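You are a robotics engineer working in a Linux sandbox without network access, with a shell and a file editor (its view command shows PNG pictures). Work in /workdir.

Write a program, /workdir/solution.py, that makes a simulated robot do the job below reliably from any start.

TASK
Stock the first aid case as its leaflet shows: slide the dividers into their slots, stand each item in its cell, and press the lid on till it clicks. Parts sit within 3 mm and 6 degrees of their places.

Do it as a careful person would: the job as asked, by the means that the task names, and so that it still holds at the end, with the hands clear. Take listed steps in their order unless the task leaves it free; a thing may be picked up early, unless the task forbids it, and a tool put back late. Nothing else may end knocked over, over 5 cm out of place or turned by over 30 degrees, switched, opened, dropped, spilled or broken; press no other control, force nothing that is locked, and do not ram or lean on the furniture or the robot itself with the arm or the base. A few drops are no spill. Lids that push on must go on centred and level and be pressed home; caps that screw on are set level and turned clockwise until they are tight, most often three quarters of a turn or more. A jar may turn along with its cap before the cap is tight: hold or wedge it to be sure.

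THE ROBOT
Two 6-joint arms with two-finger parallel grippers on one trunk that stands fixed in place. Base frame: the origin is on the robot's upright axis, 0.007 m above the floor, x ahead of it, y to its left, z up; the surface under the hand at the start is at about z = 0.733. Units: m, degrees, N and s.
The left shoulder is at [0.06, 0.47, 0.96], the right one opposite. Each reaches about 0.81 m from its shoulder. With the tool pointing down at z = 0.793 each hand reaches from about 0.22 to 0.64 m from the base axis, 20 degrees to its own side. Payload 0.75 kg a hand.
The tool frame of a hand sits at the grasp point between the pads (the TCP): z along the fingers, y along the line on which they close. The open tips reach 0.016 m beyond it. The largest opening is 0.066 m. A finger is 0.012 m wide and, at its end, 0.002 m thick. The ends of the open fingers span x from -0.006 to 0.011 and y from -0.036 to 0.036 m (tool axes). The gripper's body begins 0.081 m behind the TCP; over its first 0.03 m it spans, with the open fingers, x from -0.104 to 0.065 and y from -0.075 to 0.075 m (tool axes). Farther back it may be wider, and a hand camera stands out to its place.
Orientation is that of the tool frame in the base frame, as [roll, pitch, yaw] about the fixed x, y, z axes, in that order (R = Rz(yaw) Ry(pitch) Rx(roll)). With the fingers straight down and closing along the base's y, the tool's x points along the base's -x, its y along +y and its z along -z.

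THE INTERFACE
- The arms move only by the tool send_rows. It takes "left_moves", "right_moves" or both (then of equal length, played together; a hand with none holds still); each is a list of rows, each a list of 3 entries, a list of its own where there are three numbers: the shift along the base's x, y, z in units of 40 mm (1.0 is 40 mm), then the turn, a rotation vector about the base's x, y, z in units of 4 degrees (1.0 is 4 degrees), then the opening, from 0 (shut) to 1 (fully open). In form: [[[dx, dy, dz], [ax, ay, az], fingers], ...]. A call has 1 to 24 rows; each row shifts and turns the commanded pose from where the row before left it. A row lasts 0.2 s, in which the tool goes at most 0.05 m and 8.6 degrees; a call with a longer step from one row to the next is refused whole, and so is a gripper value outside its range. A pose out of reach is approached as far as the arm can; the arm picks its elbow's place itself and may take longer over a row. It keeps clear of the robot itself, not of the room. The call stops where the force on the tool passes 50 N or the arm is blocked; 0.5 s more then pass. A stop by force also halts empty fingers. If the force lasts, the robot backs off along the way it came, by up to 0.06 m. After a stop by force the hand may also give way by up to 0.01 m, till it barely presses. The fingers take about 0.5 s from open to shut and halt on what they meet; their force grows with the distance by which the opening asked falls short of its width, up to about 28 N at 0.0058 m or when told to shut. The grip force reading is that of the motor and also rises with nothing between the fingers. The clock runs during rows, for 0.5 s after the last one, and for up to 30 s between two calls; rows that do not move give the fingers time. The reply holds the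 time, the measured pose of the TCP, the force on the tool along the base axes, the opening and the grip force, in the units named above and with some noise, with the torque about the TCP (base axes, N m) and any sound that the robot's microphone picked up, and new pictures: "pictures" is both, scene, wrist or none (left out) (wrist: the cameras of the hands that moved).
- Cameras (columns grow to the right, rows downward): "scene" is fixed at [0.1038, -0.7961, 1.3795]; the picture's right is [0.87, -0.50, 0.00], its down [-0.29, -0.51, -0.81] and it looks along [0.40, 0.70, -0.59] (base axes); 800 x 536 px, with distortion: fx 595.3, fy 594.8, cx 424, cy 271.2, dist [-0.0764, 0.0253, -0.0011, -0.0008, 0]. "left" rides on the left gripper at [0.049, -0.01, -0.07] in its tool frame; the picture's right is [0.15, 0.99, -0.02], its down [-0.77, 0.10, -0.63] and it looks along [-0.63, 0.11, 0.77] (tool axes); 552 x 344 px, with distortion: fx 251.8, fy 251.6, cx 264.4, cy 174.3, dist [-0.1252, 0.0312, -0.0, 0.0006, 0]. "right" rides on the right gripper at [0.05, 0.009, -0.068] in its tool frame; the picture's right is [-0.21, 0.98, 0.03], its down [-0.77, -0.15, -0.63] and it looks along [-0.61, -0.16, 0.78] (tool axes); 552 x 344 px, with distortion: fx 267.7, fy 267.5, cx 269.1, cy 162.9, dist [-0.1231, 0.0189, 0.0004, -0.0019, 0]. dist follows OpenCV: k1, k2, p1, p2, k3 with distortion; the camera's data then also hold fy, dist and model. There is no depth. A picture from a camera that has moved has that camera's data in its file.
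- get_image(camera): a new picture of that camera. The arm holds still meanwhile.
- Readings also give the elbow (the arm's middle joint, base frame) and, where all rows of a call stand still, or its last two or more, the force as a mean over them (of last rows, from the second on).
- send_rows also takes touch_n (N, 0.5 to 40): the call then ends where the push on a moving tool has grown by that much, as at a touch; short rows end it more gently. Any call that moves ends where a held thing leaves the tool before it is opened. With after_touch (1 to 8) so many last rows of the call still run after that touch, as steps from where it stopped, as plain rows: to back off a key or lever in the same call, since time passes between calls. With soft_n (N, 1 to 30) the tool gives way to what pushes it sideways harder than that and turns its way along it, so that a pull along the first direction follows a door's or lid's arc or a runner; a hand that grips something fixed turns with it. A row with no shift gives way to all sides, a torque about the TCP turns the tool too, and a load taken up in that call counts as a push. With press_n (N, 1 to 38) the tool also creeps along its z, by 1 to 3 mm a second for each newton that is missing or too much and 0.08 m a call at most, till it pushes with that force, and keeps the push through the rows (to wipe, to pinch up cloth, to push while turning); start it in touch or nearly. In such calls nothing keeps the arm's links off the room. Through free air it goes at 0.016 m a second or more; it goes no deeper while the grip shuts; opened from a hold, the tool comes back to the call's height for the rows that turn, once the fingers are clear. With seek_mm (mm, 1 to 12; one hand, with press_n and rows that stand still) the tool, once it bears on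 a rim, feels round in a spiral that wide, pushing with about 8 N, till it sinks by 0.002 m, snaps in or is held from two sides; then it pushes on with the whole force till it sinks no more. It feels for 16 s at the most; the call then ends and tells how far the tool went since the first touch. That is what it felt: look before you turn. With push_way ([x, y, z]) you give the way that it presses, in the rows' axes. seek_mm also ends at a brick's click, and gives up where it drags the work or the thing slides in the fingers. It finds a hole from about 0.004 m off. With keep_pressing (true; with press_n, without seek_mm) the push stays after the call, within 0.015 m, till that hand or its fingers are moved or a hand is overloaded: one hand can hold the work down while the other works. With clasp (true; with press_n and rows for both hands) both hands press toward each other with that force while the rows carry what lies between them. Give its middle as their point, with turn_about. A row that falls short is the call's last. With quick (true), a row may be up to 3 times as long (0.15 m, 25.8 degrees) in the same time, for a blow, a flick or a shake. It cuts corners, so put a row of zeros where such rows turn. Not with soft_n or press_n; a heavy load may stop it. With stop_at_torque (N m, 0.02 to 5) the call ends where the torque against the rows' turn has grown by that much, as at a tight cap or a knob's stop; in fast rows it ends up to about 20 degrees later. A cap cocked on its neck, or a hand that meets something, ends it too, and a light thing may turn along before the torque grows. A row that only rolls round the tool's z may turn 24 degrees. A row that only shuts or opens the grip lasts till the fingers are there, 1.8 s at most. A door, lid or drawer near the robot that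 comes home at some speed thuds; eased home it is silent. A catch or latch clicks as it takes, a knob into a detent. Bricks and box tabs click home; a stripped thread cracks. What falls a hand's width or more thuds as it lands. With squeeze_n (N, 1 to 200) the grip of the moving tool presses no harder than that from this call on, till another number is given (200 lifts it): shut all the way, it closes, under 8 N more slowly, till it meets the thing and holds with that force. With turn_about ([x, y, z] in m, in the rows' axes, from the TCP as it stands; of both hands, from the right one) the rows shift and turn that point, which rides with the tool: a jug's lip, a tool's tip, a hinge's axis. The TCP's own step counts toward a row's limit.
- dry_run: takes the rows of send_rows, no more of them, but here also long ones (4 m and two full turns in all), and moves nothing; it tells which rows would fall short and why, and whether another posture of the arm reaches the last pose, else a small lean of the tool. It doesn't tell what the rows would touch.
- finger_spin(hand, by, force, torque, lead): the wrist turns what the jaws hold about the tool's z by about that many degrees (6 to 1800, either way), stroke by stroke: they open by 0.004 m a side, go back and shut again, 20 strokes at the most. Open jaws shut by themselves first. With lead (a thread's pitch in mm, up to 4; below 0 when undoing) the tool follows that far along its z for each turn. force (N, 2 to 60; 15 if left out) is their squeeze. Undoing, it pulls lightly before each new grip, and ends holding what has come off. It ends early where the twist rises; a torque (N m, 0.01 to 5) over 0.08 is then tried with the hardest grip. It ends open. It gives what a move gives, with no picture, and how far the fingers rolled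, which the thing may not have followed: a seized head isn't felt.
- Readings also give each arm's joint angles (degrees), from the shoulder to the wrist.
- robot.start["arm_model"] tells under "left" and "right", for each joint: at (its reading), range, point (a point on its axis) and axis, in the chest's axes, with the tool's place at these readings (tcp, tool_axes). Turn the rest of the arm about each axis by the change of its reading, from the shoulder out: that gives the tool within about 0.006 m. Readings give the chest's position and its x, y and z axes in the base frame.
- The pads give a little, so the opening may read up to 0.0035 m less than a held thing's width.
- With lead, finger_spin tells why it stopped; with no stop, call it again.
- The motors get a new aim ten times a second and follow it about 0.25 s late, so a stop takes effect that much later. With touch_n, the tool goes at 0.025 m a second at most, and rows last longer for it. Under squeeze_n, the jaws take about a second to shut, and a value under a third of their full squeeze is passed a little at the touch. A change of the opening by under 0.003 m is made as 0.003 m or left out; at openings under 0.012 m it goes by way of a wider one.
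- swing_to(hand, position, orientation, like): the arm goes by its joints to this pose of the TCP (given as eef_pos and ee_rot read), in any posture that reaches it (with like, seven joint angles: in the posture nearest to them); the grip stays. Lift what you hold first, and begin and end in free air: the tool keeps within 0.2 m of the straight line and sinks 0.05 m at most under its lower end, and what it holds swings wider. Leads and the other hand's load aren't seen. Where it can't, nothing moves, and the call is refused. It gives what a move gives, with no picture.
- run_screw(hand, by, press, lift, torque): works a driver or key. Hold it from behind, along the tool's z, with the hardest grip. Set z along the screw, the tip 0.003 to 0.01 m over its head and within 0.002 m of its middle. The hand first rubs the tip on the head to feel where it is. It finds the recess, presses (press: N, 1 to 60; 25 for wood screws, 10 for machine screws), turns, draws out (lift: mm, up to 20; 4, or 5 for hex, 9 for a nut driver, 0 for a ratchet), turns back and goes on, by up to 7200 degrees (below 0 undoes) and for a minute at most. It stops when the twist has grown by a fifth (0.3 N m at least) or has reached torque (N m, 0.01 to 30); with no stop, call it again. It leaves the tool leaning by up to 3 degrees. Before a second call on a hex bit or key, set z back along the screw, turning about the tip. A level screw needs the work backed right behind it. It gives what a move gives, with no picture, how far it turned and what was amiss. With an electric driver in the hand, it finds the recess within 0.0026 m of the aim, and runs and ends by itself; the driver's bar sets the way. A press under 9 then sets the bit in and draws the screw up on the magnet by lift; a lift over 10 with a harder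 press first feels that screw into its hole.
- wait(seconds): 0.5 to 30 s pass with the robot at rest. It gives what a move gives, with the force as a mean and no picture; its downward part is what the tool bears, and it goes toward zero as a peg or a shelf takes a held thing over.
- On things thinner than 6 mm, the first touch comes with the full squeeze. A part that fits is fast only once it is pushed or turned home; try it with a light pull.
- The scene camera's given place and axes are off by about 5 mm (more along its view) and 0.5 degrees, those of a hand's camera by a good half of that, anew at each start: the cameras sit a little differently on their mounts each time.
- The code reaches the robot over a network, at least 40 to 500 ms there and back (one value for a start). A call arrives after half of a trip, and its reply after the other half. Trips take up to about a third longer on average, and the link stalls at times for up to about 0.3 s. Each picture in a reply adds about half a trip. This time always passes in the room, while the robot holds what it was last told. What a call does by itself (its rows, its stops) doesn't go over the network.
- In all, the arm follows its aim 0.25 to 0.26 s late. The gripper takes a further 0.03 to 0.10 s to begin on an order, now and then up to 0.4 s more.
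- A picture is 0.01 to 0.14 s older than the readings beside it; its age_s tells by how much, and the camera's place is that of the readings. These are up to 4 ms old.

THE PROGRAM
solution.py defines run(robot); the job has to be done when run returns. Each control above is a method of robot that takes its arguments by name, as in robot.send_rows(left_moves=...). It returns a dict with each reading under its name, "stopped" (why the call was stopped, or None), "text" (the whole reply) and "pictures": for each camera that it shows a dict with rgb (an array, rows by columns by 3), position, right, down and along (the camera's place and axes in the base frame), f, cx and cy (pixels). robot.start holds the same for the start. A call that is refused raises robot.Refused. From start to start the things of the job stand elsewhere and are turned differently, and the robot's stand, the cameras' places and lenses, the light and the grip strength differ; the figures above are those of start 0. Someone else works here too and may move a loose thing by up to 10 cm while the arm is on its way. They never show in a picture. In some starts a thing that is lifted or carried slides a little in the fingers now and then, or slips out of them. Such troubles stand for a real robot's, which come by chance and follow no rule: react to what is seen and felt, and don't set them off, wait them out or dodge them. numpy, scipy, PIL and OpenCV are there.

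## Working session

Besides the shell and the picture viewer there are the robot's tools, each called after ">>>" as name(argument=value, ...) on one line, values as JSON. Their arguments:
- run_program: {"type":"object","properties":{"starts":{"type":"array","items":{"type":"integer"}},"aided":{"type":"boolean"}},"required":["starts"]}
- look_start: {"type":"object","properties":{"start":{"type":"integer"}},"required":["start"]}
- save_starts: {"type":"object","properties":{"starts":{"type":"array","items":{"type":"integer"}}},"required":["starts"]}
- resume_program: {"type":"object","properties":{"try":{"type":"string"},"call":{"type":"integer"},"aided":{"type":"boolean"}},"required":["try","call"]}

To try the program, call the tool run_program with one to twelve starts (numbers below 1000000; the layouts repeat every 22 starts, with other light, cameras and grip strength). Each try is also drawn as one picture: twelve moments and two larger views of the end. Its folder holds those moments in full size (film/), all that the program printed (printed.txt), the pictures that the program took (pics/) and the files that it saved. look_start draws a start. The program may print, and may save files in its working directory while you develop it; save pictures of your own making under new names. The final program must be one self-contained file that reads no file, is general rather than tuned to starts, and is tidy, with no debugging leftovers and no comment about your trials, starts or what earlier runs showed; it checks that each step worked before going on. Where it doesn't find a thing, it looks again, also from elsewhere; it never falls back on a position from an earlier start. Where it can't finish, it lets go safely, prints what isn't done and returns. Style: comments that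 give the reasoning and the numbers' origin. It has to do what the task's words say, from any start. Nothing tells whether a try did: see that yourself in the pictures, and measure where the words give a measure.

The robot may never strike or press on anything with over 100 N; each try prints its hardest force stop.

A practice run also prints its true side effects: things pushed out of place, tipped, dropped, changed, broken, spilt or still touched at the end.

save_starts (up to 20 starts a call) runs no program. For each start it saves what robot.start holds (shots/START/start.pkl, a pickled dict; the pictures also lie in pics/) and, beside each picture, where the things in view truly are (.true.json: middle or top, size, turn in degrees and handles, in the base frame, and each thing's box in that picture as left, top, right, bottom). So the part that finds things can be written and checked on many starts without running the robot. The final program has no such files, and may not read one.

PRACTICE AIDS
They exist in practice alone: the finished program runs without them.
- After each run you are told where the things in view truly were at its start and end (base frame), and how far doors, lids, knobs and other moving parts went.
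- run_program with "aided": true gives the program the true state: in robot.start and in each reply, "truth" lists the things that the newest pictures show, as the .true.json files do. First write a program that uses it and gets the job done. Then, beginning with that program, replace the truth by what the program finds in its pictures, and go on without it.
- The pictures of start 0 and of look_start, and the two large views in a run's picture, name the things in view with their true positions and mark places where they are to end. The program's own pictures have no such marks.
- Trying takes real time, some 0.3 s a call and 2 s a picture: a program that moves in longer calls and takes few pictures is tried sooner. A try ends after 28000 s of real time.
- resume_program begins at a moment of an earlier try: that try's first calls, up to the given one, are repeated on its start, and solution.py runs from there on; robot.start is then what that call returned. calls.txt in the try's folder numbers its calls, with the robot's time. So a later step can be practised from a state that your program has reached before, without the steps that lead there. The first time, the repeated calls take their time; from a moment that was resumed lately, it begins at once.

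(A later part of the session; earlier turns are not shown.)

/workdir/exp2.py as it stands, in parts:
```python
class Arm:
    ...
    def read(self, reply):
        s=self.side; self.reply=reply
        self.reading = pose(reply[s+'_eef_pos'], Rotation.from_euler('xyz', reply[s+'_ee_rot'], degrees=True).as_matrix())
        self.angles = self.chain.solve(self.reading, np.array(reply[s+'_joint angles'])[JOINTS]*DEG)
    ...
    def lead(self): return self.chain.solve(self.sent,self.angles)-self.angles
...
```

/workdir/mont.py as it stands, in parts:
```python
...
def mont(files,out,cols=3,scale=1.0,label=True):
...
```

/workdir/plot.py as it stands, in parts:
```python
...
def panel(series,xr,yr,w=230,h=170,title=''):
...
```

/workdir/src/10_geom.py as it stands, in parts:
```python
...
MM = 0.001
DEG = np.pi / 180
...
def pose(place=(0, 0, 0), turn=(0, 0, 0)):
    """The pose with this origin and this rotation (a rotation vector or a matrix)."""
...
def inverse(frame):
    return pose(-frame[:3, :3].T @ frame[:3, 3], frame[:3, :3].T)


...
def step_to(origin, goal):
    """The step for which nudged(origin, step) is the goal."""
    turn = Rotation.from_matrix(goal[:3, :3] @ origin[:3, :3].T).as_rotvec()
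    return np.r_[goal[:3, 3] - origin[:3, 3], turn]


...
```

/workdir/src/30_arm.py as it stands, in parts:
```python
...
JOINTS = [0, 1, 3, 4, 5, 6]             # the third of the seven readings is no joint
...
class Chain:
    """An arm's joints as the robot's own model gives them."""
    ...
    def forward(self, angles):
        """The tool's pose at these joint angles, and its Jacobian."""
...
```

>>> run_program(starts=[0], aided=true)

```text
start 0: the program ran to its end; ended at 132 s after 140 calls; force stops 0; side effects: none; picture: runs/008_start0/film.png
truly, at the start (base frame, m): first aid case middle [0.492, 0.014, 0.751], turned -85.0 degrees; case divider middle [0.328, -0.207, 0.759], turned -82.0 degrees; case divider middle [0.338, -0.269, 0.759], turned 93.0 degrees; case divider middle [0.34, -0.345, 0.759], turned 95.0 degrees; case divider middle [0.345, -0.409, 0.759], turned -87.0 degrees; case divider middle [0.397, -0.212, 0.759], turned 95.0 degrees; case divider middle [0.409, -0.285, 0.759], turned 99.0 degrees; case divider middle [0.382, -0.327, 0.759], turned 91.0 degrees; case divider middle [0.413, -0.404, 0.759], turned 95.0 degrees; eye wash bottle middle [0.325, 0.208, 0.77], turned -135.0 degrees; burn gel jar middle [0.336, 0.39, 0.764], turned 94.0 degrees; bandage strip box middle [0.482, 0.225, 0.769], turned -83.0 degrees; gauze pad box middle [0.456, 0.418, 0.765], turned -165.0 degrees; elastic bandage middle [0.407, 0.246, 0.764]; exam glove box middle [0.476, 0.319, 0.767], turned 62.0 degrees; iodine bottle middle [0.388, 0.347, 0.771], turned -101.0 degrees
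truly, at the end (base frame, m): first aid case middle [0.492, 0.014, 0.751], turned -85.0 degrees; case divider middle [0.328, -0.207, 0.759], turned -82.0 degrees; case divider middle [0.338, -0.269, 0.759], turned 93.0 degrees; case divider middle [0.34, -0.345, 0.759], turned 95.0 degrees; case divider middle [0.345, -0.409, 0.759], turned -87.0 degrees; case divider middle [0.397, -0.212, 0.759], turned 95.0 degrees; case divider middle [0.409, -0.285, 0.759], turned 99.0 degrees; case divider middle [0.382, -0.327, 0.759], turned 91.0 degrees; case divider middle [0.413, -0.404, 0.759], turned 95.0 degrees; eye wash bottle middle [0.325, 0.208, 0.77], turned -135.0 degrees; burn gel jar middle [0.336, 0.39, 0.764], turned 94.0 degrees; bandage strip box middle [0.482, 0.225, 0.769], turned -83.0 degrees; gauze pad box middle [0.456, 0.418, 0.765], turned -165.0 degrees; elastic bandage middle [0.407, 0.246, 0.764]; exam glove box middle [0.476, 0.319, 0.767], turned 62.0 degrees; iodine bottle middle [0.388, 0.347, 0.771], turned -101.0 degrees
```

```bash
cd /workdir; python3 -c "
from fitcase import *; from plot import *; from mont import mont
exec(open('src/30_arm.py').read())
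st,log=pickle.load(open('runs/008_start0/log.pkl','rb')); ims=[]
for P,L in log:
    d=[l[0] for l in L]; q=np.array([np.array(l[1]['right_joint angles'])[JOINTS] for l in L]); lead=np.array([l[2] for l in L])/DEG-q
    for j in range(6): ims.append(panel([(d,lead[:,j])],(-2.2,2.2),(-2.6,2.1),h=140,title=f'j{j+1} q={q[0,j]}'))
mont(ims,'v/a.png',6)
"
```

```text
(no output)
```

View /workdir/v/a.png

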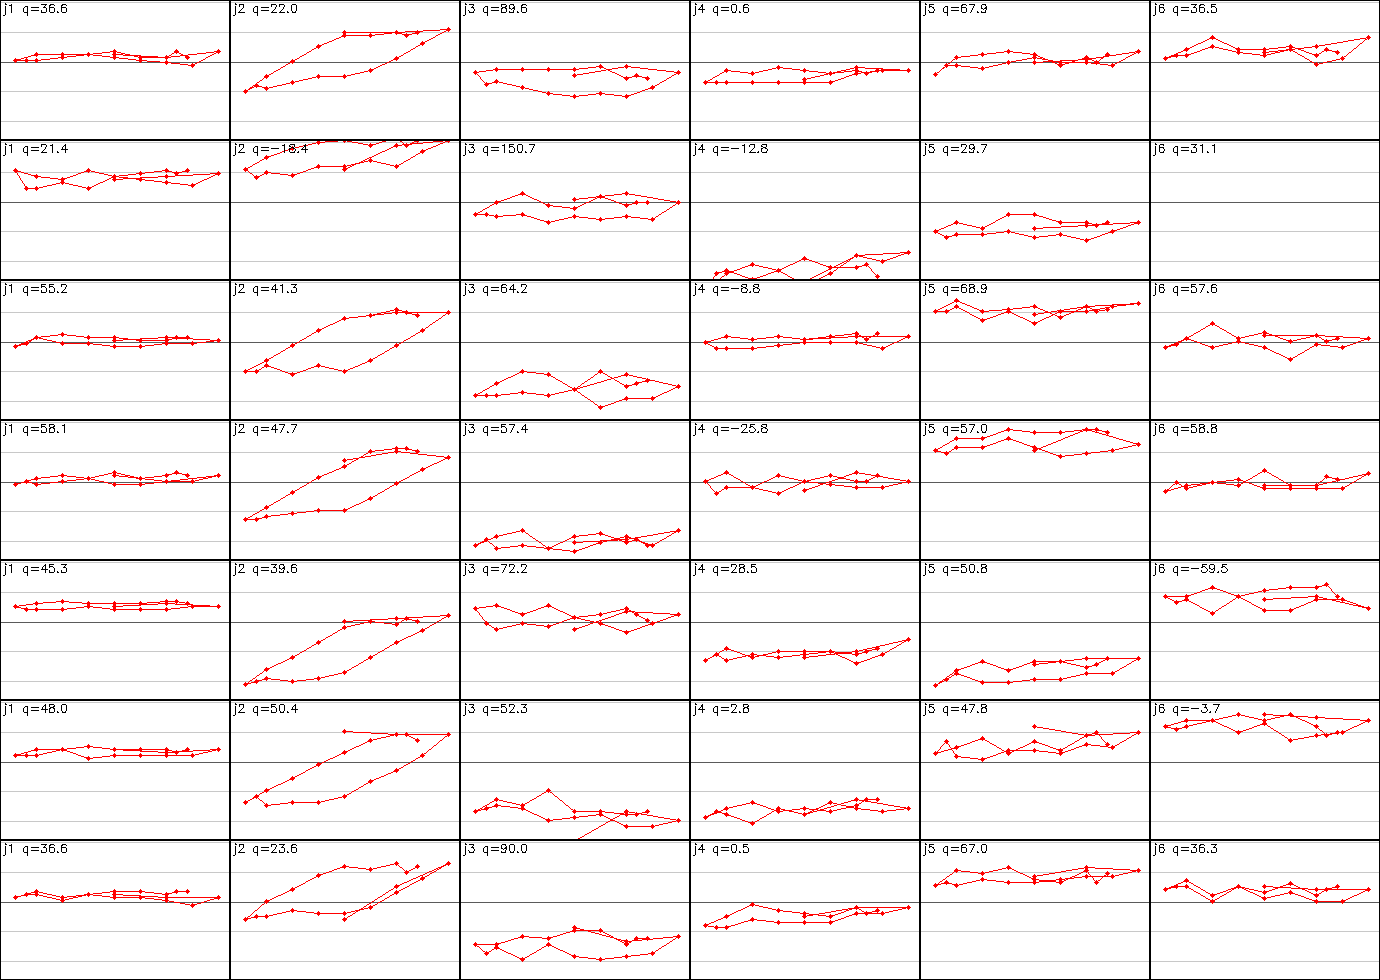

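```bash
cd /workdir
cat > solution.py <<'E'
import numpy as np
def run(robot):
    def go(d,n=1):
        r=robot.send_rows(right_moves=[[(np.array(d)/40).tolist(),[0,0,0],1]]*n); return np.array(r['right_eef_pos'])*1000
    go([5,-38,-15],10); p=go([0,3,0],4); print(p)
    f=open('out.txt','w')
    for d,n,k in ((0,1,6),(.2,1,25),(.45,1,14),(.7,1,12),(1.3,1,10),(.1,4,10),(-.2,1,25)):
        L=[]
        for i in range(k):
            q=go([0,d,0],n); L.append(q-p); p=q
        L=np.array(L); print(d,n,L.sum(0).round(1),'\n y',L[:,1].round(1).tolist(),'\n x',L[:,0].round(1).tolist(),file=f)
E
```

```text
(no output)
```

>>> run_program(starts=[0], aided=true)

```text
start 0: the program ran to its end; ended at 88 s after 104 calls; force stops 0; side effects: none; picture: runs/009_start0/film.png
truly, at the start (base frame, m): first aid case middle [0.492, 0.014, 0.751], turned -85.0 degrees; case divider middle [0.328, -0.207, 0.759], turned -82.0 degrees; case divider middle [0.338, -0.269, 0.759], turned 93.0 degrees; case divider middle [0.34, -0.345, 0.759], turned 95.0 degrees; case divider middle [0.345, -0.409, 0.759], turned -87.0 degrees; case divider middle [0.397, -0.212, 0.759], turned 95.0 degrees; case divider middle [0.409, -0.285, 0.759], turned 99.0 degrees; case divider middle [0.382, -0.327, 0.759], turned 91.0 degrees; case divider middle [0.413, -0.404, 0.759], turned 95.0 degrees; eye wash bottle middle [0.325, 0.208, 0.77], turned -135.0 degrees; burn gel jar middle [0.336, 0.39, 0.764], turned 94.0 degrees; bandage strip box middle [0.482, 0.225, 0.769], turned -83.0 degrees; gauze pad box middle [0.456, 0.418, 0.765], turned -165.0 degrees; elastic bandage middle [0.407, 0.246, 0.764]; exam glove box middle [0.476, 0.319, 0.767],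 turned 62.0 degrees; iodine bottle middle [0.388, 0.347, 0.771], turned -101.0 degrees
truly, at the end (base frame, m): first aid case middle [0.492, 0.014, 0.751], turned -85.0 degrees; case divider middle [0.328, -0.207, 0.759], turned -82.0 degrees; case divider middle [0.338, -0.269, 0.759], turned 93.0 degrees; case divider middle [0.34, -0.345, 0.759], turned 95.0 degrees; case divider middle [0.345, -0.409, 0.759], turned -87.0 degrees; case divider middle [0.397, -0.212, 0.759], turned 95.0 degrees; case divider middle [0.409, -0.285, 0.759], turned 99.0 degrees; case divider middle [0.382, -0.327, 0.759], turned 91.0 degrees; case divider middle [0.413, -0.404, 0.759], turned 95.0 degrees; eye wash bottle middle [0.325, 0.208, 0.77], turned -135.0 degrees; burn gel jar middle [0.336, 0.39, 0.764], turned 94.0 degrees; bandage strip box middle [0.482, 0.225, 0.769], turned -83.0 degrees; gauze pad box middle [0.456, 0.418, 0.765], turned -165.0 degrees; elastic bandage middle [0.407, 0.246, 0.764]; exam glove box middle [0.476, 0.319, 0.767], turned 62.0 degrees; iodine bottle middle [0.388, 0.347, 0.771], turned -101.0 degrees
[ 324.7 -451.7  925.8]
```

```bash
cd /workdir; cat runs/009_start0/out.txt
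```

```text
0 1 [0.  0.4 0. ] 
 y [0.4, 0.0, 0.0, 0.0, 0.0, 0.0] 
 x [0.0, 0.0, 0.0, 0.0, 0.0, 0.0]
0.2 1 [-0.2  4.   0. ] 
 y [0.0, 0.0, 0.3, 0.0, 0.5, 0.0, 0.3, 0.0, 1.0, 0.0, 0.0, 0.0, 0.0, 0.3, 0.0, 0.3, 0.0, 0.3, 0.0, 0.7, 0.0, 0.0, 0.0, 0.3, 0.0] 
 x [0.0, 0.0, 0.2, 0.0, 0.0, 0.0, -0.1, 0.0, -0.1, 0.0, 0.0, 0.0, 0.0, 0.0, 0.0, 0.2, 0.0, 0.0, 0.0, -0.3, 0.0, 0.0, 0.0, -0.1, 0.0]
0.45 1 [-0.5  5.7  0.2] 
 y [0.2, 0.9, 0.2, 0.3, 0.2, 0.5, 0.7, 0.4, 0.3, 0.4, 0.4, 0.3, 0.4, 0.5] 
 x [0.0, 0.1, -0.1, 0.0, -0.1, -0.1, -0.2, -0.1, 0.1, 0.0, 0.0, 0.0, 0.0, -0.1]
0.7 1 [-0.9  8.  -1.1] 
 y [1.2, 0.0, 0.8, 1.0, 0.0, 1.0, 1.0, 0.4, 0.7, 0.6, 0.9, 0.4] 
 x [-0.1, 0.0, 0.0, -0.4, 0.0, 0.1, -0.1, -0.1, -0.1, -0.1, -0.1, 0.0]
1.3 1 [-0.8 12.9 -1.3] 
 y [1.9, 0.9, 1.1, 1.6, 1.1, 1.9, 0.7, 2.1, 0.4, 1.2] 
 x [-0.4, -0.3, 0.0, -0.2, -0.1, -0.2, 0.0, 0.0, -0.1, 0.5]
0.1 4 [-0.6  3.5  0.3] 
 y [1.0, 0.0, 0.5, 0.0, 0.1, 0.0, 1.8, 0.0, 0.1, 0.0] 
 x [-0.5, 0.0, 0.2, 0.0, 0.1, 0.0, -0.5, 0.0, 0.1, 0.0]
-0.2 1 [ 1.  -3.1 -0.1] 
 y [0.0, 0.0, 0.0, 0.0, 0.0, 0.0, 0.0, 0.0, 0.1, 0.0, 0.0, -0.5, 0.0, 0.0, -0.3, 0.0, 0.0, 0.0, -0.5, 0.0, -0.5, 0.0, -1.4, 0.0, 0.0] 
 x [0.0, 0.0, 0.0, 0.0, 0.0, 0.0, 0.0, 0.0, 0.2, 0.1, 0.0, 0.0, 0.0, 0.0, 0.1, 0.0, 0.0, 0.0, 0.1, 0.0, 0.3, 0.0, 0.2, 0.0, 0.0]
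```

```bash
cd /workdir; cat > ana8.py <<'E'
from fitcase import *
exec(open('src/30_arm.py').read())
np.set_printoptions(precision=2,floatmode='fixed',sign=' ')
def feats(ch,q,way):
    T,J=ch.forward(q); w=T[:3,3]-.2*T[:3,2]
    gt=lambda p:J.T@np.r_[0,0,-1,np.cross(p-T[:3,3],[0,0,-1])]
    g1=gt(T[:3,3]-.12*T[:3,2]); g2=gt(w)
    return T,J,g1,g2
for n in (0,10,16):
  st,true,L=pickle.load(open(f'cal{n}.pkl','rb'))
  for h in ('left','right'):
    ch=Chain(st,h); D=[l for l in L if l['h']==h and l['qual']>.7]; A=[];Y=[]
    for l in D:
        T,J,g1,g2=feats(ch,l['q'],l['way']); B=np.zeros((6,6));B[:3,:3]=B[3:,3:]=T[:3,:3]
        C=np.zeros((6,4));C[:3,:3]=np.eye(3)*MM;C[:,3]=np.r_[np.cross([0,0,1],T[:3,3]-true[:3,3]),0,0,1]*DEG
        A.append(np.c_[J*DEG,B*[MM,MM,MM,DEG,DEG,DEG],C,(J*g1*DEG)[:,1:5],J[:,1]*np.sin(l['q'][1]+.2)*DEG,J*l['way']*DEG])
        Y.append([step_to(l['T'],true@pose((k*.025,0,0))@inverse(l['case'])@l['T']) for k in (-2,-1,0,1,2)])
    A=np.array(A);Y=np.array(Y); W=np.array([1/MM]*3+[1/DEG*4]*3)*2
    sig=np.r_[[2]*6,[4]*3,[.4]*3,[.5]*3,.4,3,5,20,20,2,[.2]*6]
    for name,cols in (('off',list(range(16))),('sag',list(range(21))),('back',list(range(27)))):
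        k=np.abs(Y[:,:,:3]).sum(2).argmin(1); a=A[:,:,cols]; wt=np.ones(len(A))
        for it in range(8):
            y=Y[np.arange(len(Y)),k]
            x=np.linalg.lstsq(np.r_[(a*W[:,None]*wt[:,None,None]).reshape(-1,len(cols)),np.diag(1/sig[cols])],np.r_[(y*W*wt[:,None]).ravel(),np.zeros(len(cols))],rcond=None)[0]
            k=np.abs((Y-(a@x)[:,None])[:,:,:3]).sum(2).argmin(1); r=(y-a@x); wt=1/np.sqrt(1+((r*W)**2).mean(1)/9)
        print(n,h,len(D),name,'rms',np.sqrt((r**2).mean(0))/[MM,MM,MM,DEG,DEG,DEG],'wrong',(k!=2).sum())
    print('   off',x[:6],'cam',x[6:12],'\n   case',x[12:16],'sag',x[16:21],'back',x[21:])
E
python3 ana8.py
```

```text
0 left 42 off rms [ 0.36  0.38  1.15  0.13  0.17  0.10] wrong 12
0 left 42 sag rms [ 0.35  0.38  1.09  0.14  0.18  0.09] wrong 12
0 left 42 back rms [ 0.36  0.39  1.08  0.14  0.18  0.09] wrong 12
   off [-0.95 -0.51  0.29  2.73 -0.40 -0.34] cam [ 0.38 -0.17 -0.26 -0.00  0.12  0.01] 
   case [-0.94  1.00  0.56  0.01] sag [ 1.50 -0.05 -2.14 -1.42 -0.32] back [-0.00 -0.00  0.01  0.00  0.01 -0.01]
0 right 42 off rms [ 0.37  0.36  0.75  0.10  0.11  0.06] wrong 4
0 right 42 sag rms [ 0.45  0.36  0.64  0.10  0.11  0.06] wrong 4
0 right 42 back rms [ 0.44  0.36  0.61  0.10  0.11  0.06] wrong 4
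   off [-0.56  0.61 -0.73  0.05  2.46 -0.33] cam [-6.99 -0.92  4.54 -0.05 -0.06 -0.01] 
   case [ 1.90  1.95  0.25  0.82] sag [-0.66  1.80 -2.08 -3.85 -0.22] back [-0.00 -0.02 -0.01 -0.01 -0.01  0.01]
10 left 40 off rms [ 0.42  1.08  0.87  0.19  0.12  0.17] wrong 5
10 left 40 sag rms [ 0.43  1.06  0.87  0.19  0.12  0.17] wrong 5
10 left 40 back rms [ 0.43  1.06  0.87  0.19  0.12  0.17] wrong 5
   off [-0.46  0.93 -1.43  0.29  1.48  1.37] cam [ 0.24  1.70 -3.30 -0.33 -0.28 -0.05] 
   case [ 0.34 -0.26 -0.32 -0.62] sag [-1.41  2.84 -2.61 -0.03  0.28] back [-0.00 -0.01 -0.00  0.00  0.00  0.02]
10 right 40 off rms [ 0.87  0.53  1.10  0.20  0.23  0.11] wrong 0
10 right 40 sag rms [ 0.84  0.52  1.13  0.18  0.22  0.12] wrong 0
10 right 40 back rms [ 0.84  0.52  1.12  0.18  0.22  0.12] wrong 0
   off [ 1.30  0.50  0.43 -4.03  0.77  3.87] cam [-3.74 -0.02 -4.18 -0.21 -0.34  0.15] 
   case [ 0.49  0.71  0.65 -0.48] sag [ 2.24 -4.59 -2.82  6.67 -0.83] back [-0.01  0.00 -0.00 -0.01 -0.00 -0.01]
16 left 39 off rms [ 0.39  0.84  0.80  0.20  0.14  0.15] wrong 6
16 left 39 sag rms [ 0.38  0.86  0.78  0.19  0.14  0.15] wrong 6
16 left 39 back rms [ 0.38  0.86  0.77  0.19  0.14  0.15] wrong 6
   off [-0.59  0.30 -0.21  1.74 -0.70  3.37] cam [-1.68  1.03 -1.78 -0.45 -0.33 -0.13] 
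   case [-1.59  1.35  0.57  0.31] sag [-0.59  0.79 -6.55  3.04  0.23] back [ 0.00  0.01  0.01 -0.01 -0.00 -0.01]
16 right 37 off rms [ 0.67  1.09  1.10  0.23  0.15  0.27] wrong 0
16 right 37 sag rms [ 0.67  1.08  1.09  0.24  0.15  0.26] wrong 0
16 right 37 back rms [ 0.66  1.08  1.08  0.24  0.15  0.26] wrong 0
   off [-0.52  0.53 -1.05  2.02 -0.90  1.82] cam [-1.66 -1.61 -1.70 -0.09 -0.03  0.07] 
   case [-1.95 -2.85 -0.04 -0.07] sag [-2.69  3.67  3.17  0.19  0.93] back [ 0.01  0.01 -0.00  0.01 -0.02  0.04]
```

```bash
cd /workdir && ls && cat src/10_geom.py && cat src/30_arm.py
```

```text
ana6.py
ana7.py
ana8.py
cal0.pkl
cal10.pkl
cal16.pkl
cam.py
dev_view.py
e5
exp2.py
exp_cal.py
fing.py
fitcase.py
kin.py
mont.py
pics
plot.py
runs
shots
solution.py
src
start0
tr.py
v
import itertools

import cv2
import numpy as np
from scipy import ndimage, optimize
from scipy.spatial import ConvexHull
from scipy.spatial.transform import Rotation

MM = 0.001
DEG = np.pi / 180


# ----------------------------------------------------------------------------
# Poses (4 x 4 matrices) and solids
# ----------------------------------------------------------------------------

def pose(place=(0, 0, 0), turn=(0, 0, 0)):
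    """The pose with this origin and this rotation (a rotation vector or a matrix)."""
    out = np.eye(4)
    turn = np.asarray(turn, float)
    out[:3, :3] = turn if turn.ndim == 2 else cv2.Rodrigues(turn)[0]
    out[:3, 3] = place
    return out


def upright(x, y, z, yaw=0.0):
    return pose((x, y, z), (0, 0, yaw))


def inverse(frame):
    return pose(-frame[:3, :3].T @ frame[:3, 3], frame[:3, :3].T)


def carry(frame, points):
    """Points given in a frame, in the coordinates that the frame is given in."""
    return np.asarray(points, float) @ frame[:3, :3].T + frame[:3, 3]


def yaw_of(frame):
    return np.arctan2(frame[1, 0] - frame[0, 1], frame[0, 0] + frame[1, 1])


def tilt_of(frame):
    return np.arccos(np.clip(frame[2, 2], -1, 1))


def wrap(angle, period=2 * np.pi):
    return (angle + period / 2) % period - period / 2


def nudged(frame, step):
    """The frame shifted by step[:3] and turned about its own origin by step[3:]."""
    return pose(frame[:3, 3] + step[:3], pose(turn=step[3:])[:3, :3] @ frame[:3, :3])


def step_to(origin, goal):
    """The step for which nudged(origin, step) is the goal."""
    turn = Rotation.from_matrix(goal[:3, :3] @ origin[:3, :3].T).as_rotvec()
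    return np.r_[goal[:3, 3] - origin[:3, 3], turn]


def raised(frame, by):
    return pose((0, 0, by)) @ frame


def unit(vectors):
    return vectors / np.maximum(np.linalg.norm(vectors, axis=-1, keepdims=True), 1e-12)


class Solid:
    """A convex piece of one colour: the hull of the corners (given in mm)."""

    def __init__(self, colour, corners):
        self.colour = colour
        self.corners = np.asarray(corners, float) * MM
        self.middle = (self.corners.min(0) + self.corners.max(0)) / 2
        self.radius = np.linalg.norm(self.corners - self.middle, axis=1).max()
        hull = ConvexHull(self.corners)
        self.planes = np.unique(hull.equations.round(7), axis=0)
        ends, faces = [], []
        for i, (triangle, neighbours) in enumerate(zip(hull.simplices, hull.neighbors)):
            for k, j in enumerate(neighbours):
                if i < j and hull.equations[i, :3] @ hull.equations[j, :3] < 0.9999:
                    ends.append(self.corners[np.delete(triangle, k)])
                    faces.append(hull.equations[[i, j]])
        self.edge_ends, self.edge_faces = np.array(ends), np.array(faces)
        self.edge_sharp = np.sum(self.edge_faces[:, 0, :3] * self.edge_faces[:, 1, :3], 1) < 0.8

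    def outline(self, eye):
        """The ends of the edges that can show from the eye: silhouettes and creases."""
        facing = self.edge_faces[..., :3] @ eye + self.edge_faces[..., 3] > 0
        return self.edge_ends[(facing[:, 0] != facing[:, 1]) | (facing[:, 0] & self.edge_sharp)]

    def depth(self, eye, rays):
        """How far each unit ray goes till it meets the solid (inf where it misses)."""
        out = np.full(len(rays), np.inf)
        to_middle = self.middle - eye
        near = np.flatnonzero(to_middle @ to_middle - (rays @ to_middle) ** 2 < self.radius ** 2)
        if len(near):
            slope = rays[near] @ self.planes[:, :3].T + 1e-12
            reach = -(self.planes[:, :3] @ eye + self.planes[:, 3]) / slope
            enter = np.where(slope < 0, reach, 0).max(1)
            leave = np.where(slope > 0, reach, np.inf).min(1)
            out[near] = np.where(enter < leave, enter, np.inf)
        return out

    def distance(self, points):
        """A lower bound of each point's distance from the solid; below zero inside it."""
        return (points @ self.planes[:, :3].T + self.planes[:, 3]).max(1)


def block(colour, xs, ys, zs):
    return Solid(colour, list(itertools.product(xs, ys, zs)))


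def drum(colour, *rings):
    """A round solid about z through the rings (diameter, height)."""
    angles = np.arange(32) * np.pi / 16
    return Solid(colour, [(d / 2 * np.cos(a), d / 2 * np.sin(a), z) for d, z in rings for a in angles])


def span(size):
    return -size / 2, size / 2


class Thing:
    """Solids that move as one, and where they are believed to be."""

    def __init__(self, name, solids, frame=None):
        self.name, self.solids, self.frame = name, solids, frame

    @property
    def place(self):
        return self.frame[:3, 3]

    def distance(self, points):
        local = carry(inverse(self.frame), points)
        return np.min([solid.distance(local) for solid in self.solids], axis=0)


# ----------------------------------------------------------------------------
# The arms
# ----------------------------------------------------------------------------

JOINTS = [0, 1, 3, 4, 5, 6]             # the third of the seven readings is no joint
DOWN = np.diag([-1.0, 1.0, -1.0])       # fingers down, the hand's camera toward the robot


def hand_pose(place, heading, lean=0.0):
    """The tool pointing down, its tip swung by `lean` toward `heading`; it closes across that."""
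    turn = pose(turn=(0, 0, heading)) @ pose(turn=(0, -lean, 0))
    return pose(place, turn[:3, :3] @ DOWN)


class Chain:
    """An arm's joints as the robot's own model gives them."""

    def __init__(self, start, side):
        model, chest = start['arm_model'][side], np.array(start['chest position'])
        self.rest = np.array(model['at'])[JOINTS] * DEG
        self.limits = np.array(model['range'])[JOINTS] * DEG
        self.points = np.array(model['point'])[JOINTS] + chest
        self.axes = unit(np.array(model['axis'])[JOINTS])
        axes = Rotation.from_matrix(np.array(model['tool_axes']).T).as_matrix()
        self.tool = pose(np.array(model['tcp']) + chest, axes)

    def forward(self, angles):
        """The tool's pose at these joint angles, and its Jacobian."""
        frame, points, axes = np.eye(4), np.empty((6, 3)), np.empty((6, 3))
        for i, by in enumerate(angles - self.rest):
            points[i], axes[i] = carry(frame, self.points[i]), frame[:3, :3] @ self.axes[i]
            turn = pose(turn=axes[i] * by)
            turn[:3, 3] = points[i] - turn[:3, :3] @ points[i]
            frame = turn @ frame
        tool = frame @ self.tool
        return tool, np.r_[np.cross(axes, tool[:3, 3] - points).T, axes.T]

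    def solve(self, goal, angles):
        """The joint angles, near the given ones, that put the tool at the goal."""
        for _ in range(40):
            tool, jacobian = self.forward(angles)
            miss = step_to(tool, goal)
            if np.abs(miss).max() < 1e-6:
                break
            change = np.linalg.solve(jacobian.T @ jacobian + 1e-6 * np.eye(6), jacobian.T @ miss)
            angles = angles + change / max(1, np.abs(change).max() / 0.4)
        return angles
```

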